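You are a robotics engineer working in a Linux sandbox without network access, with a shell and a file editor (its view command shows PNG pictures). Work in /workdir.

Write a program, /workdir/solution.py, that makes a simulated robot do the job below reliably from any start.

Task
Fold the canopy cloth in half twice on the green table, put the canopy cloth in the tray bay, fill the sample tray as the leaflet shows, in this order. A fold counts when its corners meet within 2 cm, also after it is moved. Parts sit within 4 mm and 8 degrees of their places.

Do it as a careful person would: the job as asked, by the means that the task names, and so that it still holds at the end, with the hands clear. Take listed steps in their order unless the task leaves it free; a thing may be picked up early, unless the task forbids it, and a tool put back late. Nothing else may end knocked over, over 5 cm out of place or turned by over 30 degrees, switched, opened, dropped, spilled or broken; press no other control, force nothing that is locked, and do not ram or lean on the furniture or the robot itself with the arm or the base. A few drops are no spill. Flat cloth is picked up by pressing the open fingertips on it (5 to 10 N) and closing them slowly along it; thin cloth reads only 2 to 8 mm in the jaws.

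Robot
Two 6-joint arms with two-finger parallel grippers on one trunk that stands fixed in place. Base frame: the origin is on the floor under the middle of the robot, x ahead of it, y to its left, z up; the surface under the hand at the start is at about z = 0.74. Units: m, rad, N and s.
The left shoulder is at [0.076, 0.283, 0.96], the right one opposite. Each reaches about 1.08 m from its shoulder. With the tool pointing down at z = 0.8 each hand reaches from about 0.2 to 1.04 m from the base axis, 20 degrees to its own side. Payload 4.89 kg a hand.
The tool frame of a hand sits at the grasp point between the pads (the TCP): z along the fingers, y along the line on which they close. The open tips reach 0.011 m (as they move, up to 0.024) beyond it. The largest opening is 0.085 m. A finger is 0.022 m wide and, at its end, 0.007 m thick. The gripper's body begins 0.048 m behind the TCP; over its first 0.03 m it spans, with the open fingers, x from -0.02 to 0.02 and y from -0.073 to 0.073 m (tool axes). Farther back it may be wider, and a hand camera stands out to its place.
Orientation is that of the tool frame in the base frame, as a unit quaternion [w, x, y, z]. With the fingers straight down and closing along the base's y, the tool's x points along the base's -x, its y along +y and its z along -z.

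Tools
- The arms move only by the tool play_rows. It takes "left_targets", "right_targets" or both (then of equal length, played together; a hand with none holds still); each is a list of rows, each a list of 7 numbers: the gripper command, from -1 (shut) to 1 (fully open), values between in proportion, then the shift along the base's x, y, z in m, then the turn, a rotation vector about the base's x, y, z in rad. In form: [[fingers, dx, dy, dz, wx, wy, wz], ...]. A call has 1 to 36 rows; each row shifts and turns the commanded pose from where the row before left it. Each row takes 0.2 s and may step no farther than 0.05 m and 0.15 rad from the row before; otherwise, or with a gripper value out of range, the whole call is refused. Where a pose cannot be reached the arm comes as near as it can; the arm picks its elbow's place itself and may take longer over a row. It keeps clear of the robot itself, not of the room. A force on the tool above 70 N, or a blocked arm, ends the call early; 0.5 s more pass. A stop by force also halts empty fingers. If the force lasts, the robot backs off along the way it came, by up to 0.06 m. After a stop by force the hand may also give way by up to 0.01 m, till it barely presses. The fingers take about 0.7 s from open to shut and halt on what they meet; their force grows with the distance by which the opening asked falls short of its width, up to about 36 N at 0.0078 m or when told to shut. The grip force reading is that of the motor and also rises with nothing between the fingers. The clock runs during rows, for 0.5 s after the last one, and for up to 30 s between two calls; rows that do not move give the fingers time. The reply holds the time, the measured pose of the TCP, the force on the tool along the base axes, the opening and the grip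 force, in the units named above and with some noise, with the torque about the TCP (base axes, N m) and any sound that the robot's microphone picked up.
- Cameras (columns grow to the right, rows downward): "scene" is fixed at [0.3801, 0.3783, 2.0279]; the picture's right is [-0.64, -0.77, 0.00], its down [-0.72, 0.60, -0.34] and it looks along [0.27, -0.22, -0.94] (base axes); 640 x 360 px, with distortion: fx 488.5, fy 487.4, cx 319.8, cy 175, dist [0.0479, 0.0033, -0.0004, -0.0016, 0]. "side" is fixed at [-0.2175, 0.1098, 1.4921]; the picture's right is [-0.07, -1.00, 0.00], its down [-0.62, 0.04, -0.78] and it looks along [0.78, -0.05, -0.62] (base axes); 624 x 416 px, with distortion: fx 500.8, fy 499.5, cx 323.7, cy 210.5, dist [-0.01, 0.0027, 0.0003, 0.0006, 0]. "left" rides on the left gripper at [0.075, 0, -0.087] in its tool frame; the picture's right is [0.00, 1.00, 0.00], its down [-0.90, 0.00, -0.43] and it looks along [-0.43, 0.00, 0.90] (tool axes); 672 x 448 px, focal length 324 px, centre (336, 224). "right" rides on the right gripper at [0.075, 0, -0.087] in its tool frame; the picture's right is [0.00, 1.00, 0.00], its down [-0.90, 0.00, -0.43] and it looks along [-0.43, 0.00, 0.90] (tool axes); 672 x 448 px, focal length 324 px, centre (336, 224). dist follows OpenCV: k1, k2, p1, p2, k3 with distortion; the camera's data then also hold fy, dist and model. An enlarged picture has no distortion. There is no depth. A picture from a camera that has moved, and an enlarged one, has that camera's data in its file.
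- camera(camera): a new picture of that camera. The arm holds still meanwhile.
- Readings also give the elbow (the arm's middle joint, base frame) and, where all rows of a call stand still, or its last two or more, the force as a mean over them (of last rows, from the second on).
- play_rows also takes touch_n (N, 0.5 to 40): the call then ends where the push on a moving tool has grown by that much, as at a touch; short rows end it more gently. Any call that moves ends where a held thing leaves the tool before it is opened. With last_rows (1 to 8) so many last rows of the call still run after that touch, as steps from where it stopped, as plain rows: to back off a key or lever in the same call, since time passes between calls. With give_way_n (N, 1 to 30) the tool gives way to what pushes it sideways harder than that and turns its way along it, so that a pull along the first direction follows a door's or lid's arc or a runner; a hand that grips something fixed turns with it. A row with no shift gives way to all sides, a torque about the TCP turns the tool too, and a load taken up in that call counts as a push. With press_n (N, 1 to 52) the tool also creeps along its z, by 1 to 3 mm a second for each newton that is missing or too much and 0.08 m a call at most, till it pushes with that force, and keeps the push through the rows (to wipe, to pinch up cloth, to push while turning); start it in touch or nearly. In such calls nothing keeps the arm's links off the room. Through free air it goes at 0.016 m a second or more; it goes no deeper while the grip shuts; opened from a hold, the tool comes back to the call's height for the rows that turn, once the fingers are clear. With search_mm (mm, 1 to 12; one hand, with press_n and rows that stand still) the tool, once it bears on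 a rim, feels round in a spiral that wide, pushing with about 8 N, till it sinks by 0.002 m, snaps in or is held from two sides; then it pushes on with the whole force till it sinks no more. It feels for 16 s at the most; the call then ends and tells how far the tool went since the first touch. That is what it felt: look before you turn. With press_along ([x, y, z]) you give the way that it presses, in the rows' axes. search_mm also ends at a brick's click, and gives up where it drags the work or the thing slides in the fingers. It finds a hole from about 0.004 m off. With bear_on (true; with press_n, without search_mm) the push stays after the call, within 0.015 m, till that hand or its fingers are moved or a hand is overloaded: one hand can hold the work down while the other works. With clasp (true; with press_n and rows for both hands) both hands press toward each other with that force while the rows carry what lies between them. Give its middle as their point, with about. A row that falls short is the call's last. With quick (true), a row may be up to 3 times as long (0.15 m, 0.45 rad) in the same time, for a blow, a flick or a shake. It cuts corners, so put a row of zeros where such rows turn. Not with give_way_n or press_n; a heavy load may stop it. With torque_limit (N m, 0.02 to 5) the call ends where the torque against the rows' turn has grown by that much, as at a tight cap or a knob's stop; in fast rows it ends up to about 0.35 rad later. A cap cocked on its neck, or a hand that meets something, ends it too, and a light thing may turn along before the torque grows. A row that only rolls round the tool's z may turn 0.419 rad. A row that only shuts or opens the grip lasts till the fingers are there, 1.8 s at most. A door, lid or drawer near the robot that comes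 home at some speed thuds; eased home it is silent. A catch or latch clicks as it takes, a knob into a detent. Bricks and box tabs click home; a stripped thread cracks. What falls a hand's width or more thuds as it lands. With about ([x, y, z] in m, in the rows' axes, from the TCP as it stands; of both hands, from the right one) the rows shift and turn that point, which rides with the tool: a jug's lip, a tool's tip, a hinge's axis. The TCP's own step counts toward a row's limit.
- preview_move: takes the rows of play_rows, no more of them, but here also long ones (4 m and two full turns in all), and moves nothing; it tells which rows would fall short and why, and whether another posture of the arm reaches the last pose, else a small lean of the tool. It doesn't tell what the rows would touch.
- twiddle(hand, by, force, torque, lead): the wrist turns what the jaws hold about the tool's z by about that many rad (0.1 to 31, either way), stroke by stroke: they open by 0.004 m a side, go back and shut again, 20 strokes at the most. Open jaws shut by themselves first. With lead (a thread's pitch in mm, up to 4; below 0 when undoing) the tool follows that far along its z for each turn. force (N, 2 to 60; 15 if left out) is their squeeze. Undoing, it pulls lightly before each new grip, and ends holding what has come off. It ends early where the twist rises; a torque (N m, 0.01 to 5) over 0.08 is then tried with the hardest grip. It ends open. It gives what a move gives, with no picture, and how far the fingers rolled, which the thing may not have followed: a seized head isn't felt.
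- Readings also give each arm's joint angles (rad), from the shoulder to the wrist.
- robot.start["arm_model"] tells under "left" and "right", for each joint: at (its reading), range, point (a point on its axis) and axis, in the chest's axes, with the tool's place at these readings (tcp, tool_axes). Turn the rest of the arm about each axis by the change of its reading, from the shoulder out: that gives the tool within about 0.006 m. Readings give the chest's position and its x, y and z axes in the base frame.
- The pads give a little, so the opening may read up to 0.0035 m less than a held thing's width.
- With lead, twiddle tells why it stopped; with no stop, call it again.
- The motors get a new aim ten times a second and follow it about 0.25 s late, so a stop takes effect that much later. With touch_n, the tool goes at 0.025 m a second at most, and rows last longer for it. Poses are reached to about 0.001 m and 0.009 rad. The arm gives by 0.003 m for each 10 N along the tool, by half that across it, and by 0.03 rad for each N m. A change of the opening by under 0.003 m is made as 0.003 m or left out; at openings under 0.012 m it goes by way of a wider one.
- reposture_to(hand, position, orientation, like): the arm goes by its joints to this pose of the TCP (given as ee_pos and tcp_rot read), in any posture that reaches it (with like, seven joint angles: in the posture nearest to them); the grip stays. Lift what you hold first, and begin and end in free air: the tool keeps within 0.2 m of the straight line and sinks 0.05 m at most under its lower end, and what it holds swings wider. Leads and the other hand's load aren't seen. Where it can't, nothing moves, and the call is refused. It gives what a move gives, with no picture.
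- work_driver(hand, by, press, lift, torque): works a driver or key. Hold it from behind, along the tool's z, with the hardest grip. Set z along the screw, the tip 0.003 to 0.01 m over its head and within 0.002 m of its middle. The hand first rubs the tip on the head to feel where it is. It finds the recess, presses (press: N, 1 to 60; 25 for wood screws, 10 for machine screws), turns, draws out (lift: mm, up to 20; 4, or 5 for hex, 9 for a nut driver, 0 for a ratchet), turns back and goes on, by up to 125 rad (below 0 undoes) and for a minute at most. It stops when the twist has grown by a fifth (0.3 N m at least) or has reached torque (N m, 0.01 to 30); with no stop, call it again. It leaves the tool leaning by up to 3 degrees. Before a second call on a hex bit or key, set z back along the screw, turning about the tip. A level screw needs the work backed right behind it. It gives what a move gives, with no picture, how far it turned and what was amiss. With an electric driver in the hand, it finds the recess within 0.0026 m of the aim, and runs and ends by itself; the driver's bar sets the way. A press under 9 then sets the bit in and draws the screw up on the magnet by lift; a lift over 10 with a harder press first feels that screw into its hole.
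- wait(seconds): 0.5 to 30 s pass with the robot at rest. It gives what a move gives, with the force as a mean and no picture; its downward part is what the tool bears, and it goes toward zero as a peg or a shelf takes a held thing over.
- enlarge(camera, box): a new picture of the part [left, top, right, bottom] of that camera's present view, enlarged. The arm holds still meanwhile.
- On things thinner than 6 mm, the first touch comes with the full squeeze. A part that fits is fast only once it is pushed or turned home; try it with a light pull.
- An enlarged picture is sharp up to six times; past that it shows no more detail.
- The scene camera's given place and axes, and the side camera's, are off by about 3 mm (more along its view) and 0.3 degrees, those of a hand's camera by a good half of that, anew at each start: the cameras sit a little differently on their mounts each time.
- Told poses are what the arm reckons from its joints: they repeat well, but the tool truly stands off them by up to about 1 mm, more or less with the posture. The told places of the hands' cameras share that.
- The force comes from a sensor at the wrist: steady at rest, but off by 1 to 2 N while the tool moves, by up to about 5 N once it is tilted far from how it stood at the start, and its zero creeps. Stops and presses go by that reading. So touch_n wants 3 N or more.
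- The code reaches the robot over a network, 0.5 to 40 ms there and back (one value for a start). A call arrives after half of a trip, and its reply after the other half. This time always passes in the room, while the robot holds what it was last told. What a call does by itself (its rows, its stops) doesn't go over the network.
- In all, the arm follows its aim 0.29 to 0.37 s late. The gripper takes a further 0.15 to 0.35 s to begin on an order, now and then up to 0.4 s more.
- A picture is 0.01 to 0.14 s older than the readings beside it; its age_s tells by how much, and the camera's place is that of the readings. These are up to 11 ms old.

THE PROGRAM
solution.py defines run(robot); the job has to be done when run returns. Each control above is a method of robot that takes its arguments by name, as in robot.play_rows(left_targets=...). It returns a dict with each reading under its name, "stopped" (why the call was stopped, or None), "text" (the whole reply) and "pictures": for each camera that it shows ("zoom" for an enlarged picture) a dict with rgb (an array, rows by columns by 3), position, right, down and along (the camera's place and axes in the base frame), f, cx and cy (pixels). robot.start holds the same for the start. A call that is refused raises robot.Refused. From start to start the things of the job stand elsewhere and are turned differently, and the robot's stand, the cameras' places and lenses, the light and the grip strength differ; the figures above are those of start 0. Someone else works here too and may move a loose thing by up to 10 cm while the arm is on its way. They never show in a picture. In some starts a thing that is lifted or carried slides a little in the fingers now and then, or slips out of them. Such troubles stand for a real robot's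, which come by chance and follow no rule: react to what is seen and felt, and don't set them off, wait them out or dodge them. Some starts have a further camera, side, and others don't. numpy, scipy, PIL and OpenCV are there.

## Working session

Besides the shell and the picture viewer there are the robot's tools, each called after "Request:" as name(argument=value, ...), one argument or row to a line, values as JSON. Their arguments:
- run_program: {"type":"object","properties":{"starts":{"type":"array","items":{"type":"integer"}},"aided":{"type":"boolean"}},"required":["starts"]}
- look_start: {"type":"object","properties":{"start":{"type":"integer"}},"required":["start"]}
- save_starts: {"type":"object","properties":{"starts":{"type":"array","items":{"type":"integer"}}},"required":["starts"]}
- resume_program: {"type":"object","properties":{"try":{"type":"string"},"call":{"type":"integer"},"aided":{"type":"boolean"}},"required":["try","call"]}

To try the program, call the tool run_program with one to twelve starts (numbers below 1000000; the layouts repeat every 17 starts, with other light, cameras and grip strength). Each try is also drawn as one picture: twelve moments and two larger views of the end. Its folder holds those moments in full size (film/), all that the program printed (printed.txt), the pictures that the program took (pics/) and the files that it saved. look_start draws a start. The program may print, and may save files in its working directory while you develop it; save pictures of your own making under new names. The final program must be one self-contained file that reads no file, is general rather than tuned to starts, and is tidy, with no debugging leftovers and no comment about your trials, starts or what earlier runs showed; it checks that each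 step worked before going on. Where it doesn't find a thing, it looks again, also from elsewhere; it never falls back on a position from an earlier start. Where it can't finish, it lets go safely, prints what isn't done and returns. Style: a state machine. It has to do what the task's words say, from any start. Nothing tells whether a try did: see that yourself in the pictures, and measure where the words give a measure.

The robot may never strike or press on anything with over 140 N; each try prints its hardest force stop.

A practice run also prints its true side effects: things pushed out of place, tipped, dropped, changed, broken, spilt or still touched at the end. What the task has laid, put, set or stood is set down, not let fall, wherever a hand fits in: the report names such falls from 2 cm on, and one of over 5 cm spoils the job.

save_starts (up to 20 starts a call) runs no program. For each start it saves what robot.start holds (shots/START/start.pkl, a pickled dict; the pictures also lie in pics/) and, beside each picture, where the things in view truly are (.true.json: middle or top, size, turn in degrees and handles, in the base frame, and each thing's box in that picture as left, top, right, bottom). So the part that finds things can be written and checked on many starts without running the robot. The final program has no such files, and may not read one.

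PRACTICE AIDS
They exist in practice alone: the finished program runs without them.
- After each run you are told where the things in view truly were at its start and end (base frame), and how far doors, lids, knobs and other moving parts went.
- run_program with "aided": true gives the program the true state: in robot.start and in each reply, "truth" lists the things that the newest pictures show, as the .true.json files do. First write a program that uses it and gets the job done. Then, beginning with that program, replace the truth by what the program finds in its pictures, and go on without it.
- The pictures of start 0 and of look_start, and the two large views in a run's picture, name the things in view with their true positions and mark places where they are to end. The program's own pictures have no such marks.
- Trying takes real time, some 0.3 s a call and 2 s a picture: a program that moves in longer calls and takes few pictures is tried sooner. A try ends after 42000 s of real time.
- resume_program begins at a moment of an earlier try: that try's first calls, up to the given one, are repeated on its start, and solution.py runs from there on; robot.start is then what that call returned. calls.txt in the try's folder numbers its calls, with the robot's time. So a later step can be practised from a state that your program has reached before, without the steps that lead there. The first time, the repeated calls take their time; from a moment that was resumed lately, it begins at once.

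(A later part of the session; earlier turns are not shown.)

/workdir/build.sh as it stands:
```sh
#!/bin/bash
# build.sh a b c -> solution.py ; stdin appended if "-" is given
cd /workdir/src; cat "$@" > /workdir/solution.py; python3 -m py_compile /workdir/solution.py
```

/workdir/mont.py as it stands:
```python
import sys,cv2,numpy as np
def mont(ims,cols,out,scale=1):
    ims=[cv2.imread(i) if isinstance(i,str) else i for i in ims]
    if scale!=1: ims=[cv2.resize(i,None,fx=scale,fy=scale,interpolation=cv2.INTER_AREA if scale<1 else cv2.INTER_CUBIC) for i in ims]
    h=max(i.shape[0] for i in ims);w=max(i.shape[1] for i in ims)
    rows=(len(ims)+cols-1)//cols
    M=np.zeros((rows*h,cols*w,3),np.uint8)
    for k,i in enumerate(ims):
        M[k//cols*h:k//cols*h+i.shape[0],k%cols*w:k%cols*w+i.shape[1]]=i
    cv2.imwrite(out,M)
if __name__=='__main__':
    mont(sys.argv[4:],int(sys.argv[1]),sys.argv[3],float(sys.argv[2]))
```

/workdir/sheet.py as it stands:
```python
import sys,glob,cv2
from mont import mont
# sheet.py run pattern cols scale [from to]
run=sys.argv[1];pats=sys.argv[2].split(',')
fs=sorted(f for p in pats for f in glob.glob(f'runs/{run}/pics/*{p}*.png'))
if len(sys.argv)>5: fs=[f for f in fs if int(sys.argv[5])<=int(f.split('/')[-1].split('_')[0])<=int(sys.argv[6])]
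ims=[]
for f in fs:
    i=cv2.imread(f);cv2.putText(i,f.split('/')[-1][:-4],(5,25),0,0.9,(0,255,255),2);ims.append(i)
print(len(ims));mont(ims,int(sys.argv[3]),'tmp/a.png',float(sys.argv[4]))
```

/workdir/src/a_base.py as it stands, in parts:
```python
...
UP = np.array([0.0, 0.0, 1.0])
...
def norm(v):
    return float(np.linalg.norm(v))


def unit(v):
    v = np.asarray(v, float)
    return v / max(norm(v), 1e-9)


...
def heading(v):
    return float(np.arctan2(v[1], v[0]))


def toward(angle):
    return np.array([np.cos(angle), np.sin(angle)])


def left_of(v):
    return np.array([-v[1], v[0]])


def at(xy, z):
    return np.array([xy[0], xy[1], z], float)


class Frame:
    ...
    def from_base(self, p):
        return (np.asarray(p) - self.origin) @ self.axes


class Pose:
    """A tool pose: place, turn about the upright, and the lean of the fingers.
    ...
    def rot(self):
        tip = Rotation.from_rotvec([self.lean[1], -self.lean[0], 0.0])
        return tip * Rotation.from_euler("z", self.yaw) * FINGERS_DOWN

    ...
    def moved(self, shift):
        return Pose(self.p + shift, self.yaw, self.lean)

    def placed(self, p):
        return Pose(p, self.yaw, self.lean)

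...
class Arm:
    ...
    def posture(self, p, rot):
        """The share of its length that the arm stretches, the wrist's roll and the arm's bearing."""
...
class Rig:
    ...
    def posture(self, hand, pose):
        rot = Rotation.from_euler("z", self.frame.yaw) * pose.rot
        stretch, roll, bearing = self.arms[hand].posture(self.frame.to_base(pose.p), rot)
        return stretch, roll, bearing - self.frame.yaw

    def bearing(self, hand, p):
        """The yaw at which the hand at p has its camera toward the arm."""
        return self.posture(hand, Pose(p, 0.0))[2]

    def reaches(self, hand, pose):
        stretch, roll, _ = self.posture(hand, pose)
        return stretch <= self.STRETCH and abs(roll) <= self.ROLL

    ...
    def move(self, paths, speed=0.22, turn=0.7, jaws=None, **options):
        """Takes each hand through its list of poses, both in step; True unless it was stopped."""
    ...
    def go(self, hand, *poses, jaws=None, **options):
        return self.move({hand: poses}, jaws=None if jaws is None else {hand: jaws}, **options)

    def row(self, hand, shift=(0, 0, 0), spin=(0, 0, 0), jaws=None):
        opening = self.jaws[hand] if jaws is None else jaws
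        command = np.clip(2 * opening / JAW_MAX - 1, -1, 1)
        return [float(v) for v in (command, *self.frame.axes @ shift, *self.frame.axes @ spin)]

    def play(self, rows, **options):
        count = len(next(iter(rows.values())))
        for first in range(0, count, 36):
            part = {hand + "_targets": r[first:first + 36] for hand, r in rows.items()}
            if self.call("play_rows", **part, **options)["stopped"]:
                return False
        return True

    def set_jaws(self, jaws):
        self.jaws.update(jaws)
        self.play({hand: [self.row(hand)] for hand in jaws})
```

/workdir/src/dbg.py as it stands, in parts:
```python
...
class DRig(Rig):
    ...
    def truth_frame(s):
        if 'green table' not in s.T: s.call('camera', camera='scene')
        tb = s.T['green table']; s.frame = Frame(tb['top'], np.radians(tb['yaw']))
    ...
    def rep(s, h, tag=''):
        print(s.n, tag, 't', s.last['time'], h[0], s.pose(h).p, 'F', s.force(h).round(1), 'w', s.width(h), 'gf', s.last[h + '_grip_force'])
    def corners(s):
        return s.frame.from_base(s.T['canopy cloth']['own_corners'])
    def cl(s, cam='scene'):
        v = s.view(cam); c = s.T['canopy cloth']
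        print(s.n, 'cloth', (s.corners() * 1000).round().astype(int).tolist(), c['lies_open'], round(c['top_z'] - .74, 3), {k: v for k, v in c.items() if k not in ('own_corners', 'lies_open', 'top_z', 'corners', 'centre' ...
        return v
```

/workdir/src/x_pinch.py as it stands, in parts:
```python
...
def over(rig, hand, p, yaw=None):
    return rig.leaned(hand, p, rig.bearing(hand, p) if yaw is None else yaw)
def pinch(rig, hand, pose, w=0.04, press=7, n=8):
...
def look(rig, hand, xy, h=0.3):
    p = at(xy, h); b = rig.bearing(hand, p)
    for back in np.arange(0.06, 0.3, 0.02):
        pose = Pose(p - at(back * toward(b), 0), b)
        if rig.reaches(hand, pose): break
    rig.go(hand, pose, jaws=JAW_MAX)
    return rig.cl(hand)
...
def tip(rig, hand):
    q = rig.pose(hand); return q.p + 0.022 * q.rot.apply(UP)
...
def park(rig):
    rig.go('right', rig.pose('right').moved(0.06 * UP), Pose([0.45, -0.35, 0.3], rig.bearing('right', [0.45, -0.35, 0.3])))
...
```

Request:
resume_program(
  try="runs/008_start13",
  call=51,
  aided=true,
)

```text
start 13: the program ran to its end; ended at 134 s after 18 calls; force stops 0; side effects: none; picture: runs/009_start13/film.png
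truly, at the start (base frame, m): canopy cloth middle [0.786, 0.164, 0.755], its own corners [[0.693, 0.246, 0.75], [0.749, 0.184, 0.741], [0.86, 0.074, 0.741], [0.874, 0.23, 0.741]], 30% lying open; green table top [0.94, 0.11, 0.74], turned -90.0 degrees; tray bay top [0.914, -0.115, 0.745], turned -90.0 degrees; red sample handle middle [1.101, -0.28, 0.779], turned 7.0 degrees; black sample handle middle [0.761, -0.376, 0.779], turned -84.0 degrees; blue sample handle middle [0.839, -0.284, 0.779], turned -156.0 degrees; yellow sample handle middle [0.946, -0.316, 0.779], turned 156.0 degrees; black sample runner middle [0.92, -0.416, 0.762], turned 129.0 degrees; white sample runner middle [0.64, -0.269, 0.762], turned 38.0 degrees; brown sample knob middle [0.647, -0.419, 0.759], turned 22.0 degrees; pink sample knob middle [1.031, -0.316, 0.759], turned 139.0 degrees; brown sample ferrule middle [0.866, -0.45, 0.767], turned -27.0 degrees; gold sample ferrule middle [0.767, -0.454, 0.767], turned 173.0 degrees; silver sample finial middle [0.703, -0.287, 0.755], turned 145.0 degrees; teal sample finial middle [0.848, -0.367, 0.755], turned 15.0 degrees; sample tray middle [0.822, -0.115, 0.752], turned -90.0 degrees
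truly, at the end (base frame, m): canopy cloth middle [0.717, 0.152, 0.744], its own corners [[0.682, 0.278, 0.745], [0.688, 0.039, 0.743], [0.698, 0.008, 0.741], [0.684, 0.292, 0.741]], 44% lying open; green table top [0.94, 0.11, 0.74], turned -90.0 degrees; tray bay top [0.914, -0.115, 0.745], turned -90.0 degrees; red sample handle middle [1.101, -0.28, 0.779], turned 7.0 degrees; black sample handle middle [0.761, -0.376, 0.779], turned -84.0 degrees; blue sample handle middle [0.839, -0.284, 0.779], turned -156.0 degrees; yellow sample handle middle [0.946, -0.316, 0.779], turned 156.0 degrees; black sample runner middle [0.92, -0.416, 0.762], turned 129.0 degrees; white sample runner middle [0.64, -0.269, 0.762], turned 38.0 degrees; brown sample knob middle [0.647, -0.419, 0.759], turned 22.0 degrees; pink sample knob middle [1.031, -0.316, 0.759], turned 139.0 degrees; brown sample ferrule middle [0.866, -0.45, 0.767], turned -27.0 degrees; gold sample ferrule middle [0.767, -0.454, 0.767], turned 173.0 degrees; silver sample finial middle [0.703, -0.287, 0.755], turned 145.0 degrees; teal sample finial middle [0.848, -0.367, 0.755], turned 15.0 degrees; sample tray middle [0.822, -0.115, 0.752], turned -90.0 degrees
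1 cloth [[-188, -1, 7], [76, 26, 1], [98, -255, 1], [-181, -266, 1]] 0.94 0.012 {}
3 touch t 105.0 l [-0.164 -0.003  0.025] F [0.3 0.2 3. ] w 0.032 gf 0.1
4 pinch t 107.8 l [-0.164 -0.002  0.025] F [ 0.2 -0.6  7. ] w 0.0024 gf 31.5
5 lift t 108.7 l [-0.165 -0.004  0.039] F [0.3 0.3 0.6] w 0.0024 gf 30.6
8 touch t 115.2 r [0.053 0.016 0.026] F [-1.1  0.6  3.5] w 0.0325 gf 0.5
9 pinch t 118.2 r [0.052 0.018 0.026] F [-1.2 -0.4  8.8] w 0.002 gf 30.9
10 lift t 119.1 r [0.052 0.016 0.042] F [-1.5  0.5  2.1] w 0.002 gf 30.9
11  t 123.8 l [-0.148 -0.263  0.034] F [9.5 0.4 0.2] w 0.0024 gf 30.8
11  t 123.8 r [ 0.066 -0.252  0.035] F [-9.8 -0.2  0.5] w 0.002 gf 30.5
12 cloth [[-159, -266, 7], [67, -253, 3], [102, -242, 1], [-182, -256, 1]] 0.43 0.027 {}
13 cloth [[-159, -266, 7], [67, -253, 3], [102, -242, 1], [-182, -256, 1]] 0.43 0.027 {}
18 cloth [[-168, -258, 5], [71, -252, 3], [102, -242, 1], [-182, -256, 1]] 0.44 0.022 {}
```

```bash
cd /workdir; python3 sheet.py '009*' left,side 3 0.9 1 999
```

```text
4
```

View /workdir/tmp/a.png

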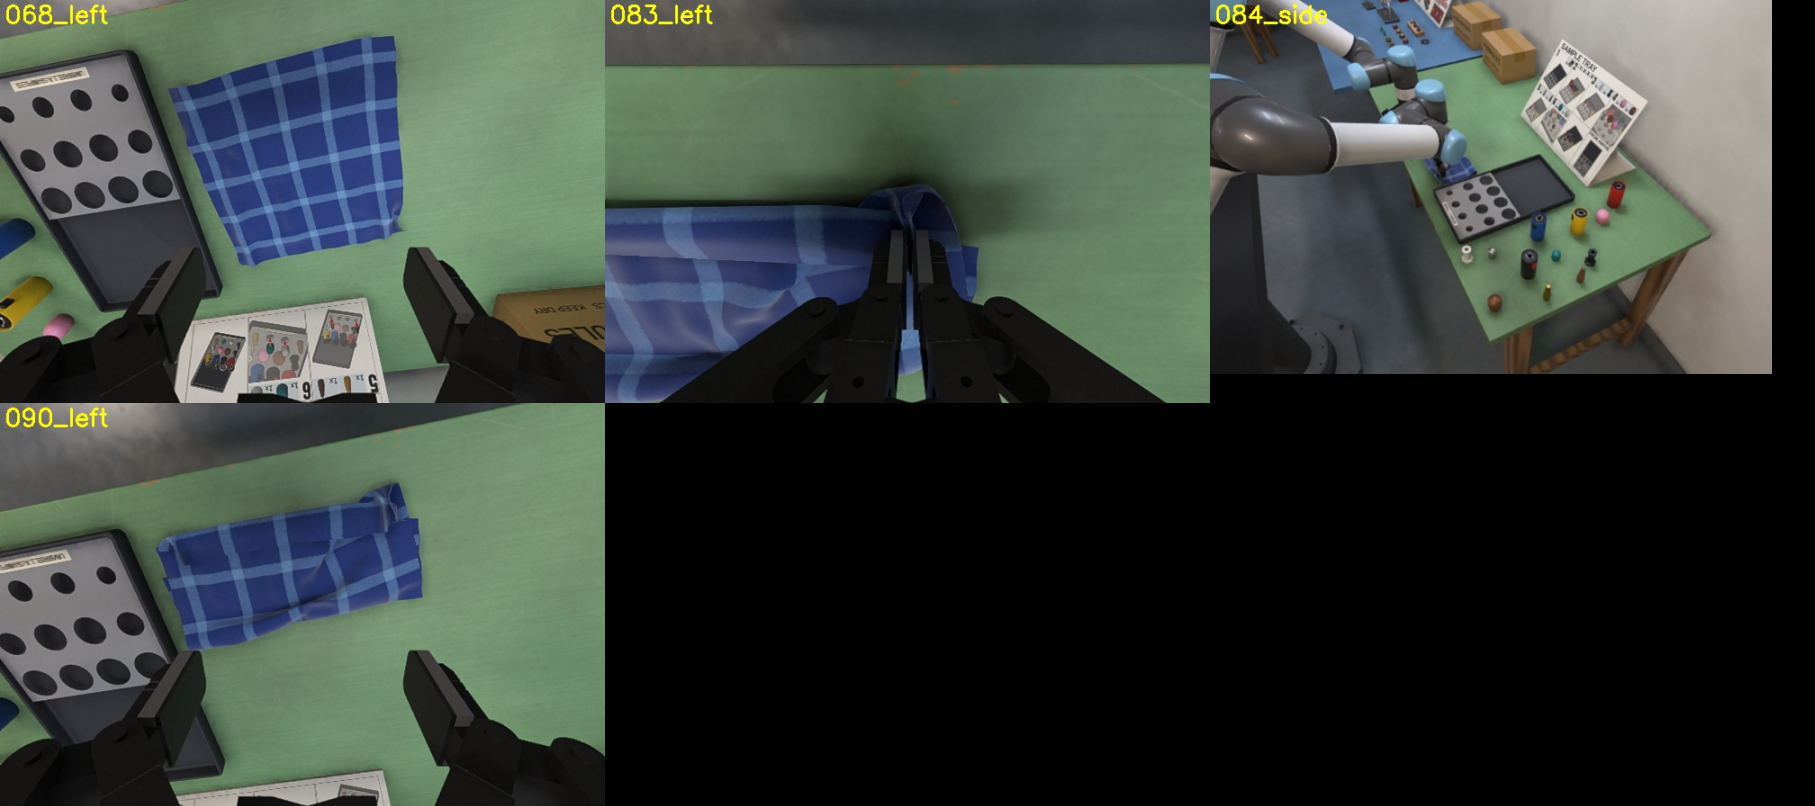

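```bash
cd /workdir
cat >> src/x_pinch.py <<'E'
def tipped(rig, hand, p, yaw, lean=(0, 0)):
    """fingertips at p, given lean plus whatever the reach needs"""
    way = toward(rig.bearing(hand, np.array(p)))
    for more in np.arange(0, 1.2, 0.04):
        pose = Pose(p, yaw, np.array(lean) + more * way)
        pose = pose.placed(np.array(p) - 0.022 * pose.rot.apply(UP))
        if rig.reaches(hand, pose): return pose
    print('unreachable', hand, p, yaw, lean, rig.posture(hand, pose)); return pose
E
./build.sh a_base.py dbg.py x_pinch.py - <<'E'
def run(robot):
    rig=DRig(robot);rig.truth_frame()
    rig.cl()
    C=rig.corners()
    M={'left':(C[0]+C[3])[:2]/2,'right':(C[1]+C[2])[:2]/2}
    d=unit(M['right']-M['left'])
    yaws={'left':heading(d),'right':heading(-d)}
    for h,s in (('left',1),('right',-1)):
        pinch(rig,h,Pose(at(M[h]+s*0.015*d,0),yaws[h]),w=0.036,n=5)
        if h=='left': rig.go(h,rig.pose(h).moved([0.004,0,0]))
    half=norm(tip(rig,'left')-tip(rig,'right'))/2
    yaws={'left':0,'right':np.pi}
    def two(pts,**k):
        rig.move({h:[tipped(rig,h,[-0.05+s*half,y,z],yaws[h],(0,l)) for y,z,l in pts] for h,s in (('left',-1),('right',1))},**k)
    two([(-0.12,0.1,0),(-0.06,0.17,0.2)],speed=0.1)
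    rig.rep('left');rig.cl('side')
    two([(-0.08,0.135,0.3),(-0.2,0.03,0.7),(-0.25,0.008,0.8)],speed=0.08)
    rig.rep('left');rig.cl('left')
    rig.set_jaws({'left':0.025,'right':0.025})
    two([(-0.28,0.04,0.8),(-0.28,0.12,0.3)])
    park(rig)
    v=look(rig,'left',[-0.05,-0.19],0.22)
    C=rig.corners()
    e=(C[0]+C[3])[:2]/2,(C[1]+C[2])[:2]/2
    d=unit(e[1]-e[0]);m=(e[0]+e[1])/2-0.06*left_of(d)
    h='left'
    pinch(rig,h,Pose(at(m,0),heading(d)+np.pi/2),w=0.04,n=5,press=9)
    rig.go(h,tipped(rig,h,at(m,0.18),heading(d)+np.pi/2),speed=0.1)
    rig.cl('side')
    rig.go(h,tipped(rig,h,[0,-0.06,0.18],np.pi,(0,0.2)))
    rig.go(h,*[tipped(rig,h,[0,y,z],np.pi,(0,l)) for y,z,l in [(-0.08,0.135,0.3),(-0.2,0.03,0.7),(-0.24,0.01,0.8)]],speed=0.08)
    rig.cl('left')
    rig.set_jaws({h:0.025})
    rig.go(h,*[tipped(rig,h,[0,y,z],np.pi,(0,l)) for y,z,l in [(-0.27,0.04,0.8),(-0.27,0.12,0.3)]])
    v=look(rig,'left',[0,-0.17],0.18)
E
```

```text
(no output)
```

Request:
resume_program(
  try="runs/008_start13",
  call=51,
  aided=true,
)

```text
start 13: the program ran to its end; ended at 171 s after 32 calls; force stops 0; side effects: none; picture: runs/010_start13/film.png
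truly, at the start (base frame, m): canopy cloth middle [0.786, 0.164, 0.755], its own corners [[0.693, 0.246, 0.75], [0.749, 0.184, 0.741], [0.86, 0.074, 0.741], [0.874, 0.23, 0.741]], 30% lying open; green table top [0.94, 0.11, 0.74], turned -90.0 degrees; tray bay top [0.914, -0.115, 0.745], turned -90.0 degrees; red sample handle middle [1.101, -0.28, 0.779], turned 7.0 degrees; black sample handle middle [0.761, -0.376, 0.779], turned -84.0 degrees; blue sample handle middle [0.839, -0.284, 0.779], turned -156.0 degrees; yellow sample handle middle [0.946, -0.316, 0.779], turned 156.0 degrees; black sample runner middle [0.92, -0.416, 0.762], turned 129.0 degrees; white sample runner middle [0.64, -0.269, 0.762], turned 38.0 degrees; brown sample knob middle [0.647, -0.419, 0.759], turned 22.0 degrees; pink sample knob middle [1.031, -0.316, 0.759], turned 139.0 degrees; brown sample ferrule middle [0.866, -0.45, 0.767], turned -27.0 degrees; gold sample ferrule middle [0.767, -0.454, 0.767], turned 173.0 degrees; silver sample finial middle [0.703, -0.287, 0.755], turned 145.0 degrees; teal sample finial middle [0.848, -0.367, 0.755], turned 15.0 degrees; sample tray middle [0.822, -0.115, 0.752], turned -90.0 degrees
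truly, at the end (base frame, m): canopy cloth middle [0.76, 0.105, 0.745], its own corners [[0.822, 0.168, 0.748], [0.823, 0.166, 0.754], [0.835, 0.166, 0.757], [0.832, 0.169, 0.753]], 25% lying open; green table top [0.94, 0.11, 0.74], turned -90.0 degrees; tray bay top [0.914, -0.115, 0.745], turned -90.0 degrees; red sample handle middle [1.101, -0.28, 0.779], turned 7.0 degrees; black sample handle middle [0.761, -0.376, 0.779], turned -84.0 degrees; blue sample handle middle [0.839, -0.284, 0.779], turned -156.0 degrees; yellow sample handle middle [0.946, -0.316, 0.779], turned 156.0 degrees; black sample runner middle [0.92, -0.416, 0.762], turned 129.0 degrees; white sample runner middle [0.64, -0.269, 0.762], turned 38.0 degrees; brown sample knob middle [0.647, -0.419, 0.759], turned 22.0 degrees; pink sample knob middle [1.031, -0.316, 0.759], turned 139.0 degrees; brown sample ferrule middle [0.866, -0.45, 0.767], turned -27.0 degrees; gold sample ferrule middle [0.767, -0.454, 0.767], turned 173.0 degrees; silver sample finial middle [0.703, -0.287, 0.755], turned 145.0 degrees; teal sample finial middle [0.848, -0.367, 0.755], turned 15.0 degrees; sample tray middle [0.822, -0.115, 0.752], turned -90.0 degrees
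1 cloth [[-188, -1, 7], [76, 26, 1], [98, -255, 1], [-181, -266, 1]] 0.94 0.012 {}
3 touch t 105.5 l [-0.169 -0.132  0.024] F [-0.  -0.3  1.9] w 0.036 gf 0.4
4 pinch t 108.8 l [-0.169 -0.132  0.025] F [0.2 0.3 6.6] w 0.002 gf 28.1
5 lift t 109.7 l [-0.17  -0.132  0.04 ] F [0.3 0.3 0.2] w 0.002 gf 27.9
8 touch t 115.9 r [ 0.072 -0.115  0.024] F [-0.4  0.4  1. ] w 0.0364 gf 0.7
9 pinch t 119.6 r [ 0.072 -0.115  0.025] F [-1.5  0.4  8.2] w 0.002 gf 31.0
10 lift t 120.5 r [ 0.072 -0.116  0.038] F [-0.6 -0.7  0. ] w 0.002 gf 30.4
11  t 123.4 l [-0.169 -0.065  0.192] F [-0.1 -0.3 -0.2] w 0.002 gf 28.0
12 cloth [[-185, -55, 48], [84, -51, 40], [88, -57, 37], [-189, -69, 45]] 0.12 0.18 {}
13  t 127.9 l [-0.17  -0.265  0.024] F [ 0.2 -1.4 -0.7] w 0.002 gf 27.9
14 cloth [[-186, -125, 12], [88, -118, 2], [94, -119, 3], [-192, -123, 1]] 0.49 0.015 {}
19 cloth [[-186, -125, 12], [88, -118, 2], [94, -119, 3], [-192, -123, 1]] 0.49 0.015 {}
21 touch t 142.8 l [-0.048 -0.181  0.024] F [ 0.2 -0.2  1.9] w 0.0399 gf 0.0
22 pinch t 150.9 l [-0.047 -0.18   0.026] F [0.1 0.5 8.2] w 0.0056 gf 3.7
23 lift t 152.4 l [-0.049 -0.181  0.039] F [-0.  -0.4 -0.1] w 0.0024 gf 30.5
25 cloth [[-56, -116, 57], [-27, -139, 52], [-23, -140, 42], [-37, -135, 42]] 0.08 0.19 {}
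28 cloth [[-58, -118, 8], [-56, -118, 15], [-56, -106, 18], [-59, -109, 13]] 0.24 0.021 {}
32 cloth [[-58, -118, 8], [-56, -117, 14], [-56, -105, 17], [-59, -108, 13]] 0.25 0.02 {}
```

```bash
cd /workdir; python3 sheet.py '010*' left,side 3 0.9 69 999
```

```text
7
```

View /workdir/tmp/a.png

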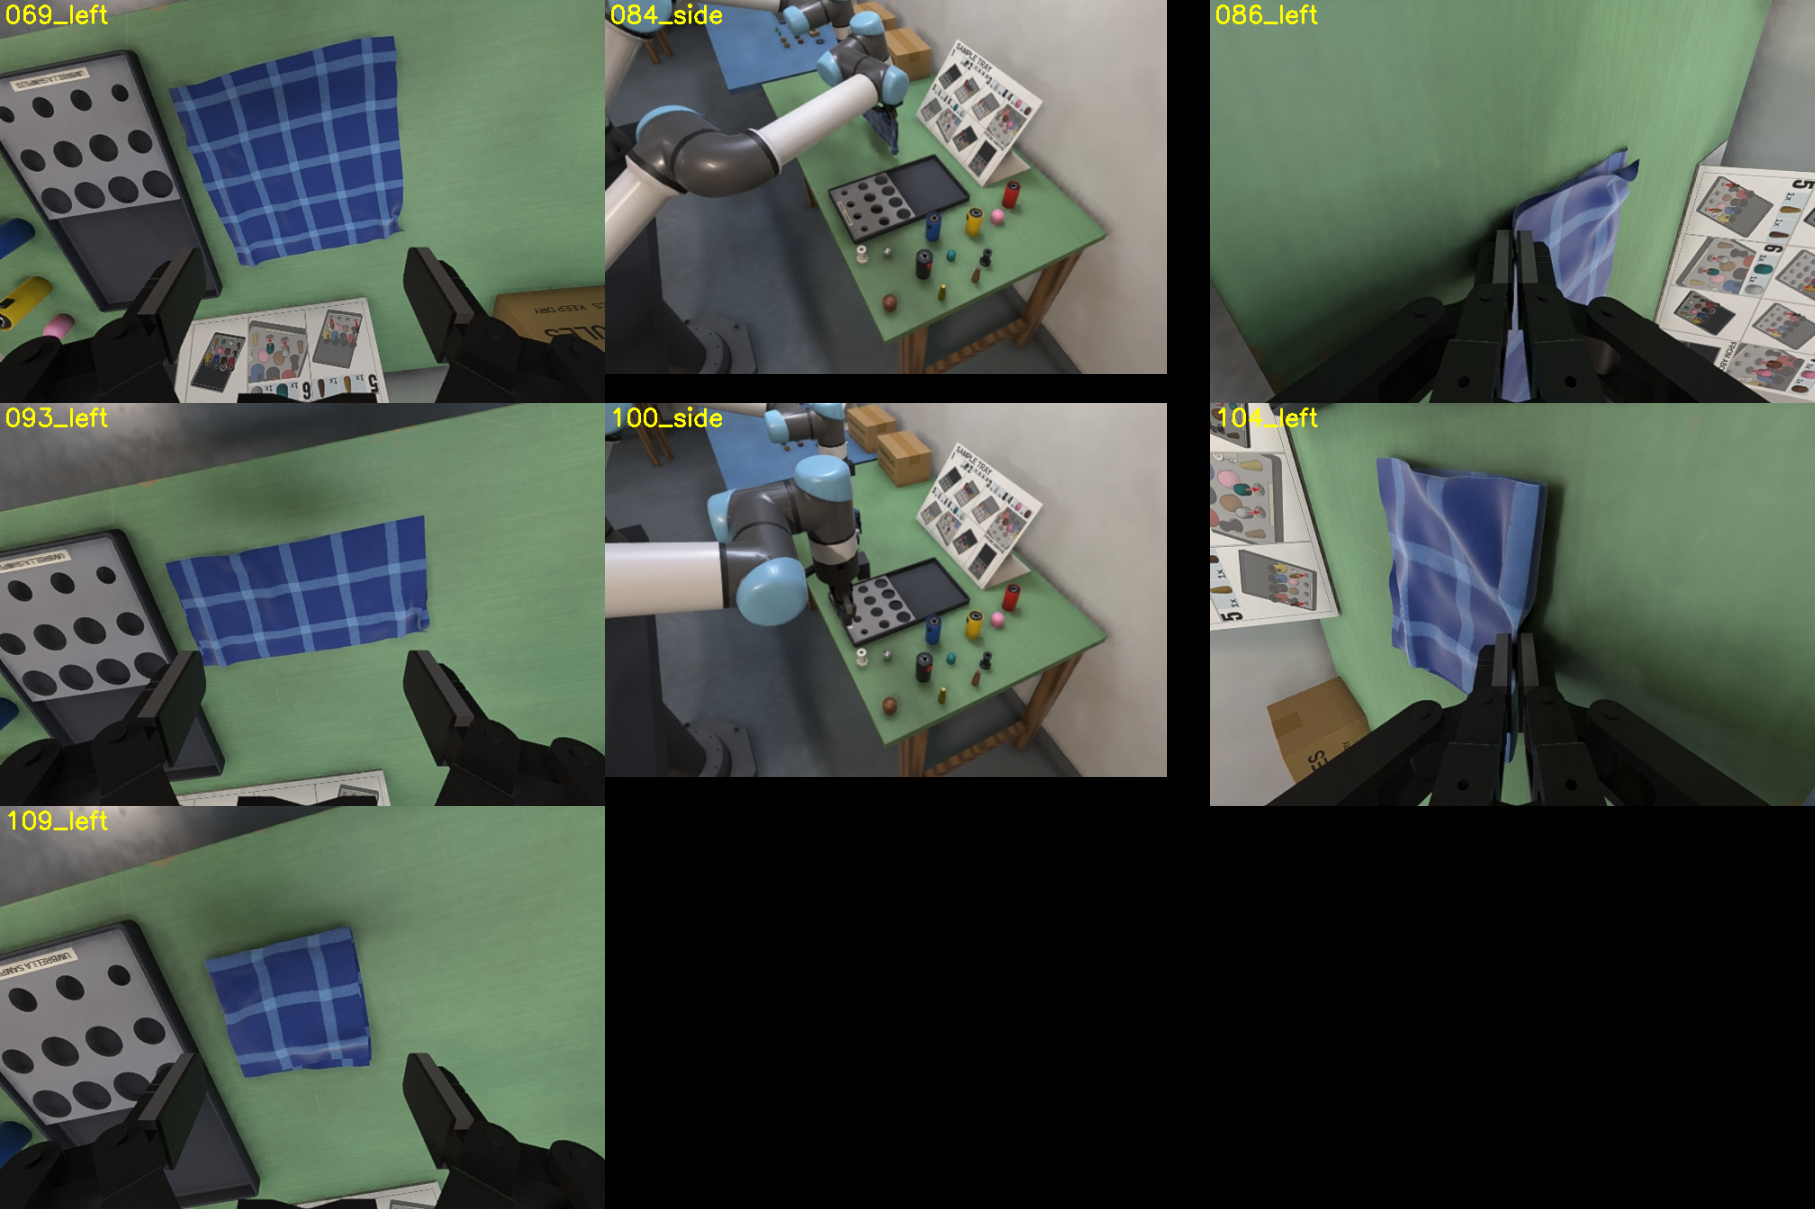

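```bash
cd /workdir
./build.sh a_base.py dbg.py x_pinch.py - <<'E'
def run(robot):
    rig=DRig(robot);rig.truth_frame()
    rig.cl()
    O=rig.frame.from_base(rig.T['canopy cloth']['corners']);print(O)
    O=O[np.argsort(O[:,1])[:2]];O=O[np.argsort(O[:,0])]
    d=unit((O[1]-O[0])[:2]);m=O.mean(0)[:2]+0.012*left_of(d)
    rig.go('left',over(rig,'left',[-0.3,-0.35,0.3]))
    h='right'
    pinch(rig,h,Pose(at(m,0),heading(d)+np.pi/2),w=0.04,n=5,press=9)
    rig.go(h,*[tipped(rig,h,at(m+[0,s],z),np.pi/2) for s,z in ((0.04,0.08),(0.1,0.18))],speed=0.1)
    rig.cl('side')
    rig.go(h,tipped(rig,h,[0.225,0.04,0.18],np.pi/2,(0,0.2)))
    rig.go(h,*[tipped(rig,h,[0.225,y,z],np.pi/2,(0,l)) for y,z,l in [(0.035,0.135,0.2),(-0.05,0.04,0.3),(-0.08,0.015,0.3)]],speed=0.06)
    rig.cl(h)
    rig.set_jaws({h:0.04})
    rig.go(h,*[tipped(rig,h,[0.225,y,z],np.pi/2,(0,l)) for y,z,l in [(-0.09,0.05,0.3),(-0.1,0.12,0.3)]])
    v=look(rig,h,[0.225,-0.03],0.18)
E
```

```text
(no output)
```

Request:
resume_program(
  try="runs/010_start13",
  call=83,
  aided=true,
)

```text
start 13: the program ran to its end; ended at 198 s after 15 calls; force stops 0; side effects: none; picture: runs/011_start13/film.png
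truly, at the start (base frame, m): canopy cloth middle [0.786, 0.164, 0.755], its own corners [[0.693, 0.246, 0.75], [0.749, 0.184, 0.741], [0.86, 0.074, 0.741], [0.874, 0.23, 0.741]], 30% lying open; green table top [0.94, 0.11, 0.74], turned -90.0 degrees; tray bay top [0.914, -0.115, 0.745], turned -90.0 degrees; red sample handle middle [1.101, -0.28, 0.779], turned 7.0 degrees; black sample handle middle [0.761, -0.376, 0.779], turned -84.0 degrees; blue sample handle middle [0.839, -0.284, 0.779], turned -156.0 degrees; yellow sample handle middle [0.946, -0.316, 0.779], turned 156.0 degrees; black sample runner middle [0.92, -0.416, 0.762], turned 129.0 degrees; white sample runner middle [0.64, -0.269, 0.762], turned 38.0 degrees; brown sample knob middle [0.647, -0.419, 0.759], turned 22.0 degrees; pink sample knob middle [1.031, -0.316, 0.759], turned 139.0 degrees; brown sample ferrule middle [0.866, -0.45, 0.767], turned -27.0 degrees; gold sample ferrule middle [0.767, -0.454, 0.767], turned 173.0 degrees; silver sample finial middle [0.703, -0.287, 0.755], turned 145.0 degrees; teal sample finial middle [0.848, -0.367, 0.755], turned 15.0 degrees; sample tray middle [0.822, -0.115, 0.752], turned -90.0 degrees
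truly, at the end (base frame, m): canopy cloth middle [0.919, -0.113, 0.756], its own corners [[0.989, -0.12, 0.746], [0.972, -0.076, 0.745], [0.989, -0.084, 0.746], [0.991, -0.098, 0.746]], 16% lying open; green table top [0.94, 0.11, 0.74], turned -90.0 degrees; tray bay top [0.914, -0.115, 0.745], turned -90.0 degrees; red sample handle middle [1.101, -0.28, 0.779], turned 7.0 degrees; black sample handle middle [0.761, -0.376, 0.779], turned -84.0 degrees; blue sample handle middle [0.839, -0.284, 0.779], turned -156.0 degrees; yellow sample handle middle [0.946, -0.316, 0.779], turned 156.0 degrees; black sample runner middle [0.92, -0.416, 0.762], turned 129.0 degrees; white sample runner middle [0.64, -0.269, 0.762], turned 38.0 degrees; brown sample knob middle [0.647, -0.419, 0.759], turned 22.0 degrees; pink sample knob middle [1.031, -0.316, 0.759], turned 139.0 degrees; brown sample ferrule middle [0.866, -0.45, 0.767], turned -27.0 degrees; gold sample ferrule middle [0.767, -0.454, 0.767], turned 173.0 degrees; silver sample finial middle [0.703, -0.287, 0.755], turned 145.0 degrees; teal sample finial middle [0.848, -0.367, 0.755], turned 15.0 degrees; sample tray middle [0.822, -0.115, 0.752], turned -90.0 degrees
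1 cloth [[-58, -118, 8], [-56, -117, 14], [-56, -105, 17], [-59, -108, 13]] 0.25 0.02 {}
[[ 0.082 -0.115  0.006]
 [-0.056 -0.105  0.017]
 [-0.061 -0.251  0.01 ]
 [ 0.073 -0.252  0.01 ]]
4 touch t 178.8 r [ 0.006 -0.24   0.025] F [-0.5 -1.   2.2] w 0.0399 gf 0.8
5 pinch t 181.7 r [ 0.006 -0.238  0.026] F [ 0.3 -0.   9.1] w 0.0048 gf 19.0
6 lift t 182.6 r [ 0.006 -0.24   0.038] F [ 0.   0.  -0.4] w 0.0044 gf 18.5
8 cloth [[-22, -71, 94], [-32, -87, 101], [-41, -84, 93], [-36, -79, 92]] 0.1 0.197 {}
11 cloth [[230, 49, 6], [187, 32, 6], [194, 49, 6], [208, 50, 6]] 0.15 0.042 {}
15 cloth [[230, 49, 6], [186, 32, 5], [194, 49, 6], [208, 51, 6]] 0.16 0.042 {}
```

```bash
cd /workdir; python3 sheet.py '011*' right,side 3 0.9 111 999
```

```text
3
```

View /workdir/tmp/a.png

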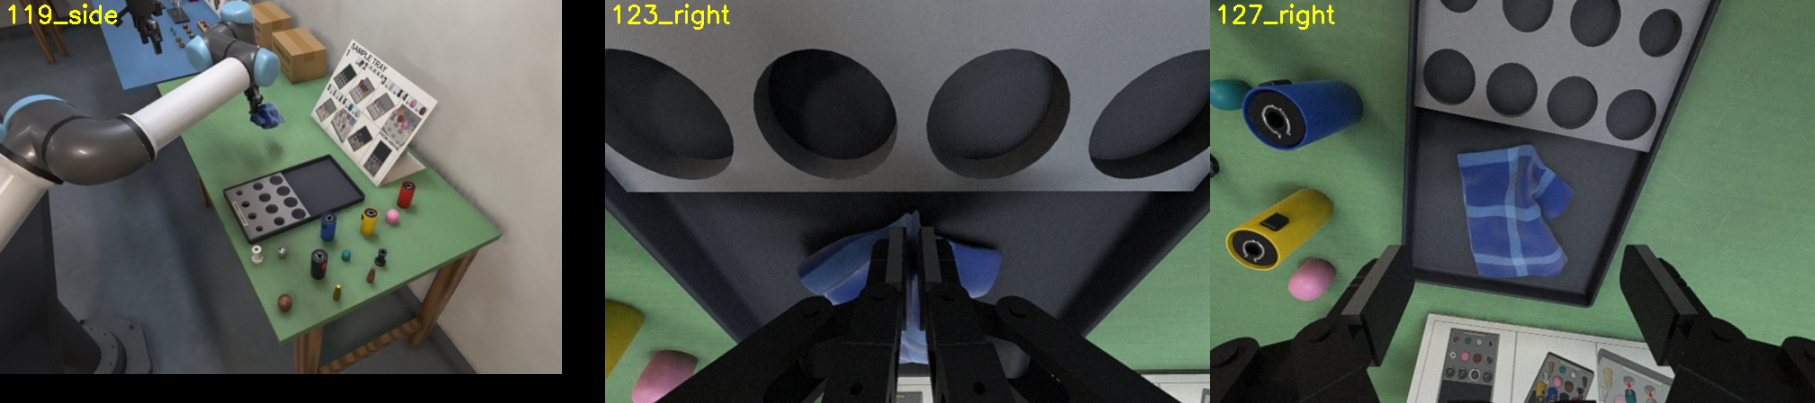

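```bash
cd /workdir
cat > src/x_carry.py <<'E'
def run(robot):
    rig=DRig(robot);rig.truth_frame()
    rig.cl()
    O=rig.frame.from_base(rig.T['canopy cloth']['corners'])
    O=O[np.argsort(O[:,1])[:2]];O=O[np.argsort(O[:,0])]
    d=unit((O[1]-O[0])[:2]);m=O.mean(0)[:2]+IN*left_of(d)
    rig.go('left',over(rig,'left',[-0.3,-0.35,0.3]))
    h='right';yaw=np.pi
    pinch(rig,h,Pose(at(m,0),heading(d)+yaw),w=W,n=5,press=8)
    rig.cl(h)
    rig.go(h,*[tipped(rig,h,at(m+[0,s],z),yaw) for s,z in ((0.03,0.08),(0.1,0.18))],speed=0.1)
    rig.cl('side')
    rig.go(h,tipped(rig,h,[0.225,0.04,0.18],yaw,(0,0.2)))
    rig.go(h,*[tipped(rig,h,[0.225,y,z],yaw,(0,l)) for y,z,l in [(0.035,0.135,0.3),(-0.05,0.04,0.6),(-0.08,0.015,0.7)]],speed=0.06)
    rig.cl(h)
    rig.set_jaws({h:0.022})
    rig.go(h,*[tipped(rig,h,[0.225,y,z],yaw,(0,l)) for y,z,l in [(-0.1,0.04,0.7),(-0.1,0.12,0.3)]])
    v=look(rig,h,[0.225,-0.03],0.18)
E
echo "IN=0.009;W=0.032" | ./build.sh a_base.py dbg.py x_pinch.py x_carry.py -
```

```text
(no output)
```

Request:
resume_program(
  try="runs/010_start13",
  call=83,
  aided=true,
)

```text
start 13: the program ran to its end; ended at 201 s after 16 calls; force stops 0; side effects: none; picture: runs/012_start13/film.png
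truly, at the start (base frame, m): canopy cloth middle [0.786, 0.164, 0.755], its own corners [[0.693, 0.246, 0.75], [0.749, 0.184, 0.741], [0.86, 0.074, 0.741], [0.874, 0.23, 0.741]], 30% lying open; green table top [0.94, 0.11, 0.74], turned -90.0 degrees; tray bay top [0.914, -0.115, 0.745], turned -90.0 degrees; red sample handle middle [1.101, -0.28, 0.779], turned 7.0 degrees; black sample handle middle [0.761, -0.376, 0.779], turned -84.0 degrees; blue sample handle middle [0.839, -0.284, 0.779], turned -156.0 degrees; yellow sample handle middle [0.946, -0.316, 0.779], turned 156.0 degrees; black sample runner middle [0.92, -0.416, 0.762], turned 129.0 degrees; white sample runner middle [0.64, -0.269, 0.762], turned 38.0 degrees; brown sample knob middle [0.647, -0.419, 0.759], turned 22.0 degrees; pink sample knob middle [1.031, -0.316, 0.759], turned 139.0 degrees; brown sample ferrule middle [0.866, -0.45, 0.767], turned -27.0 degrees; gold sample ferrule middle [0.767, -0.454, 0.767], turned 173.0 degrees; silver sample finial middle [0.703, -0.287, 0.755], turned 145.0 degrees; teal sample finial middle [0.848, -0.367, 0.755], turned 15.0 degrees; sample tray middle [0.822, -0.115, 0.752], turned -90.0 degrees
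truly, at the end (base frame, m): canopy cloth middle [0.904, -0.119, 0.755], its own corners [[0.932, -0.063, 0.749], [0.973, -0.074, 0.75], [0.994, -0.072, 0.748], [0.964, -0.066, 0.748]], 23% lying open; green table top [0.94, 0.11, 0.74], turned -90.0 degrees; tray bay top [0.914, -0.115, 0.745], turned -90.0 degrees; red sample handle middle [1.101, -0.28, 0.779], turned 7.0 degrees; black sample handle middle [0.761, -0.376, 0.779], turned -84.0 degrees; blue sample handle middle [0.839, -0.284, 0.779], turned -156.0 degrees; yellow sample handle middle [0.946, -0.316, 0.779], turned 156.0 degrees; black sample runner middle [0.92, -0.416, 0.762], turned 129.0 degrees; white sample runner middle [0.64, -0.269, 0.762], turned 38.0 degrees; brown sample knob middle [0.647, -0.419, 0.759], turned 22.0 degrees; pink sample knob middle [1.031, -0.316, 0.759], turned 139.0 degrees; brown sample ferrule middle [0.866, -0.45, 0.767], turned -27.0 degrees; gold sample ferrule middle [0.767, -0.454, 0.767], turned 173.0 degrees; silver sample finial middle [0.703, -0.287, 0.755], turned 145.0 degrees; teal sample finial middle [0.848, -0.367, 0.755], turned 15.0 degrees; sample tray middle [0.822, -0.115, 0.752], turned -90.0 degrees
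1 cloth [[-58, -118, 8], [-56, -117, 14], [-56, -105, 17], [-59, -108, 13]] 0.25 0.02 {}
4 touch t 179.0 r [ 0.006 -0.242  0.025] F [-0.4 -0.3  1. ] w 0.032 gf 0.1
5 pinch t 182.7 r [ 0.006 -0.242  0.026] F [-0.5 -1.4  7.8] w 0.0027 gf 30.2
6 lift t 183.5 r [ 0.007 -0.243  0.039] F [-0.2  0.  -0.5] w 0.0024 gf 31.3
7 cloth [[-58, -126, 8], [-53, -139, 15], [-53, -116, 21], [-58, -118, 16]] 0.23 0.032 {}
9 cloth [[-48, -159, 47], [-49, -113, 65], [-54, -105, 49], [-52, -142, 43]] 0.09 0.194 {}
12 cloth [[173, -5, 9], [184, 36, 15], [179, 56, 8], [174, 28, 8]] 0.22 0.03 {}
16 cloth [[173, -8, 9], [184, 33, 10], [182, 54, 8], [176, 24, 8]] 0.23 0.035 {}
```

```bash
cd /workdir; python3 sheet.py '012*' right,side 4 0.7 111 999
```

```text
4
```

View /workdir/tmp/a.png

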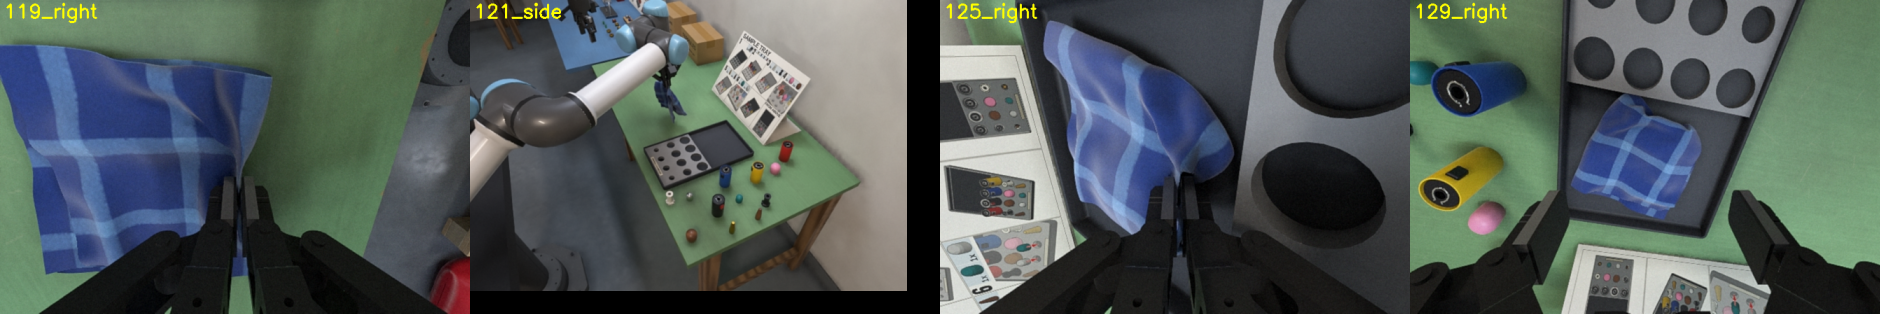

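```bash
cd /workdir
cat > src/x_carry.py <<'E'
def edge(rig):
    O=rig.frame.from_base(rig.T['canopy cloth']['corners'])
    O=O[np.argsort(O[:,1])[:2]];O=O[np.argsort(O[:,0])];print(O.ravel())
    return O.mean(0)[:2],unit((O[1]-O[0])[:2])
def run(robot):
    rig=DRig(robot);rig.truth_frame()
    rig.cl()
    m,d=edge(rig)
    rig.go('left',over(rig,'left',[-0.3,-0.35,0.3]))
    h='right'
    p=Pose(at(m+0.042*left_of(d),0.03),heading(d)+np.pi/2)
    rig.go(h,p.moved(0.1*UP),p,jaws=0.07)
    rig.go(h,p.moved(-0.025*UP),touch_n=3);rig.rep(h)
    s=-0.355-m[1];n=12
    rig.play({h:[rig.row(h)]*2+[rig.row(h,(0,s/n,0))]*n+[rig.row(h)]},press_n=3);rig.rep(h)
    rig.go(h,rig.pose(h).moved(0.08*UP))
    rig.cl(h)
    m,d=edge(rig)
    yaw=np.pi
    rig.go(h,tipped(rig,h,[m[0],-0.42,0.1],yaw,(0,0.8)),tipped(rig,h,[m[0],-0.40,0.0],yaw,(0,1.35)),jaws=0.045)
    rig.cl(h)
    rig.go(h,tipped(rig,h,[m[0],-0.336,0.001],yaw,(0,1.35)),speed=0.05);rig.rep(h)
    rig.cl(h)
    rig.play({h:[rig.row(h,jaws=x) for x in (0.03,0.015,0,0)]});rig.jaws[h]=0;rig.rep(h)
    rig.go(h,*[tipped(rig,h,[m[0],y,z],yaw,(0,l)) for y,z,l in ((-0.33,0.05,1.1),(-0.26,0.18,0.5))],speed=0.1)
    rig.cl('side');rig.rep(h)
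    rig.go(h,tipped(rig,h,[0.225,0.035,0.18],yaw,(0,0.5)))
    rig.go(h,*[tipped(rig,h,[0.225,y,z],yaw,(0,l)) for y,z,l in [(0.03,0.13,0.5),(-0.05,0.045,0.7),(-0.085,0.015,0.75)]],speed=0.06)
    rig.cl(h)
    rig.set_jaws({h:0.018})
    rig.go(h,*[tipped(rig,h,[0.225,y,z],yaw,(0,l)) for y,z,l in [(-0.105,0.04,0.7),(-0.11,0.12,0.3)]])
    v=look(rig,h,[0.225,-0.03],0.18)
E
./build.sh a_base.py dbg.py x_pinch.py x_carry.py
```

```text
(no output)
```

Request:
resume_program(
  try="runs/010_start13",
  call=83,
  aided=true,
)

```text
start 13: the program ran to its end; ended at 212 s after 21 calls; force stops 0; side effects: none; picture: runs/013_start13/film.png
truly, at the start (base frame, m): canopy cloth middle [0.786, 0.164, 0.755], its own corners [[0.693, 0.246, 0.75], [0.749, 0.184, 0.741], [0.86, 0.074, 0.741], [0.874, 0.23, 0.741]], 30% lying open; green table top [0.94, 0.11, 0.74], turned -90.0 degrees; tray bay top [0.914, -0.115, 0.745], turned -90.0 degrees; red sample handle middle [1.101, -0.28, 0.779], turned 7.0 degrees; black sample handle middle [0.761, -0.376, 0.779], turned -84.0 degrees; blue sample handle middle [0.839, -0.284, 0.779], turned -156.0 degrees; yellow sample handle middle [0.946, -0.316, 0.779], turned 156.0 degrees; black sample runner middle [0.92, -0.416, 0.762], turned 129.0 degrees; white sample runner middle [0.64, -0.269, 0.762], turned 38.0 degrees; brown sample knob middle [0.647, -0.419, 0.759], turned 22.0 degrees; pink sample knob middle [1.031, -0.316, 0.759], turned 139.0 degrees; brown sample ferrule middle [0.866, -0.45, 0.767], turned -27.0 degrees; gold sample ferrule middle [0.767, -0.454, 0.767], turned 173.0 degrees; silver sample finial middle [0.703, -0.287, 0.755], turned 145.0 degrees; teal sample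 finial middle [0.848, -0.367, 0.755], turned 15.0 degrees; sample tray middle [0.822, -0.115, 0.752], turned -90.0 degrees
truly, at the end (base frame, m): canopy cloth middle [0.902, -0.116, 0.751], its own corners [[0.936, -0.055, 0.746], [0.971, -0.054, 0.747], [0.979, -0.051, 0.746], [0.954, -0.055, 0.747]], 25% lying open; green table top [0.94, 0.11, 0.74], turned -90.0 degrees; tray bay top [0.91, -0.115, 0.745], turned -90.0 degrees; red sample handle middle [1.101, -0.28, 0.779], turned 7.0 degrees; black sample handle middle [0.761, -0.376, 0.779], turned -84.0 degrees; blue sample handle middle [0.839, -0.284, 0.779], turned -156.0 degrees; yellow sample handle middle [0.946, -0.316, 0.779], turned 156.0 degrees; black sample runner middle [0.92, -0.416, 0.762], turned 129.0 degrees; white sample runner middle [0.64, -0.269, 0.762], turned 38.0 degrees; brown sample knob middle [0.647, -0.419, 0.759], turned 22.0 degrees; pink sample knob middle [1.031, -0.316, 0.759], turned 139.0 degrees; brown sample ferrule middle [0.866, -0.45, 0.767], turned -27.0 degrees; gold sample ferrule middle [0.767, -0.454, 0.767], turned 173.0 degrees; silver sample finial middle [0.703, -0.287, 0.755], turned 145.0 degrees; teal sample finial middle [0.848, -0.367, 0.755], turned 15.0 degrees; sample tray middle [0.818, -0.115, 0.752], turned -90.0 degrees
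1 cloth [[-58, -118, 8], [-56, -117, 14], [-56, -105, 17], [-59, -108, 13]] 0.25 0.02 {}
[-0.061 -0.251  0.01   0.073 -0.252  0.01 ]
4  t 179.2 r [ 0.006 -0.21   0.019] F [-1.  -0.1  1.6] w 0.0704 gf 1.0
5  t 182.9 r [ 0.006 -0.313  0.018] F [-1.   1.2  3.2] w 0.0704 gf 0.5
7 cloth [[-59, -220, 8], [-57, -219, 14], [-57, -208, 17], [-59, -211, 13]] 0.25 0.02 {}
[-0.062 -0.354  0.01   0.073 -0.356  0.008]
9 cloth [[-59, -220, 8], [-57, -219, 14], [-57, -208, 17], [-59, -211, 13]] 0.25 0.02 {}
10  t 191.8 r [ 0.005 -0.358  0.006] F [-1.3  1.8  6.5] w 0.0452 gf 0.0
11 cloth [[-59, -220, 8], [-57, -219, 14], [-57, -208, 17], [-59, -211, 13]] 0.25 0.02 {}
12  t 194.1 r [ 0.005 -0.363  0.006] F [  1.  -11.2   6.6] w 0.0027 gf 31.1
14 cloth [[-42, -276, 57], [-51, -244, 58], [-52, -248, 49], [-45, -258, 47]] 0.09 0.196 {}
14  t 197.3 r [ 0.006 -0.265  0.199] F [-1.5  0.2  1.4] w 0.0024 gf 30.9
17 cloth [[165, 0, 7], [164, 34, 7], [161, 41, 6], [165, 16, 7]] 0.24 0.029 {}
21 cloth [[165, -4, 6], [164, 31, 7], [161, 39, 6], [165, 14, 7]] 0.25 0.023 {}
```

```bash
cd /workdir; python3 sheet.py '013*' right,side 3 0.7 111 999
```

```text
6
```

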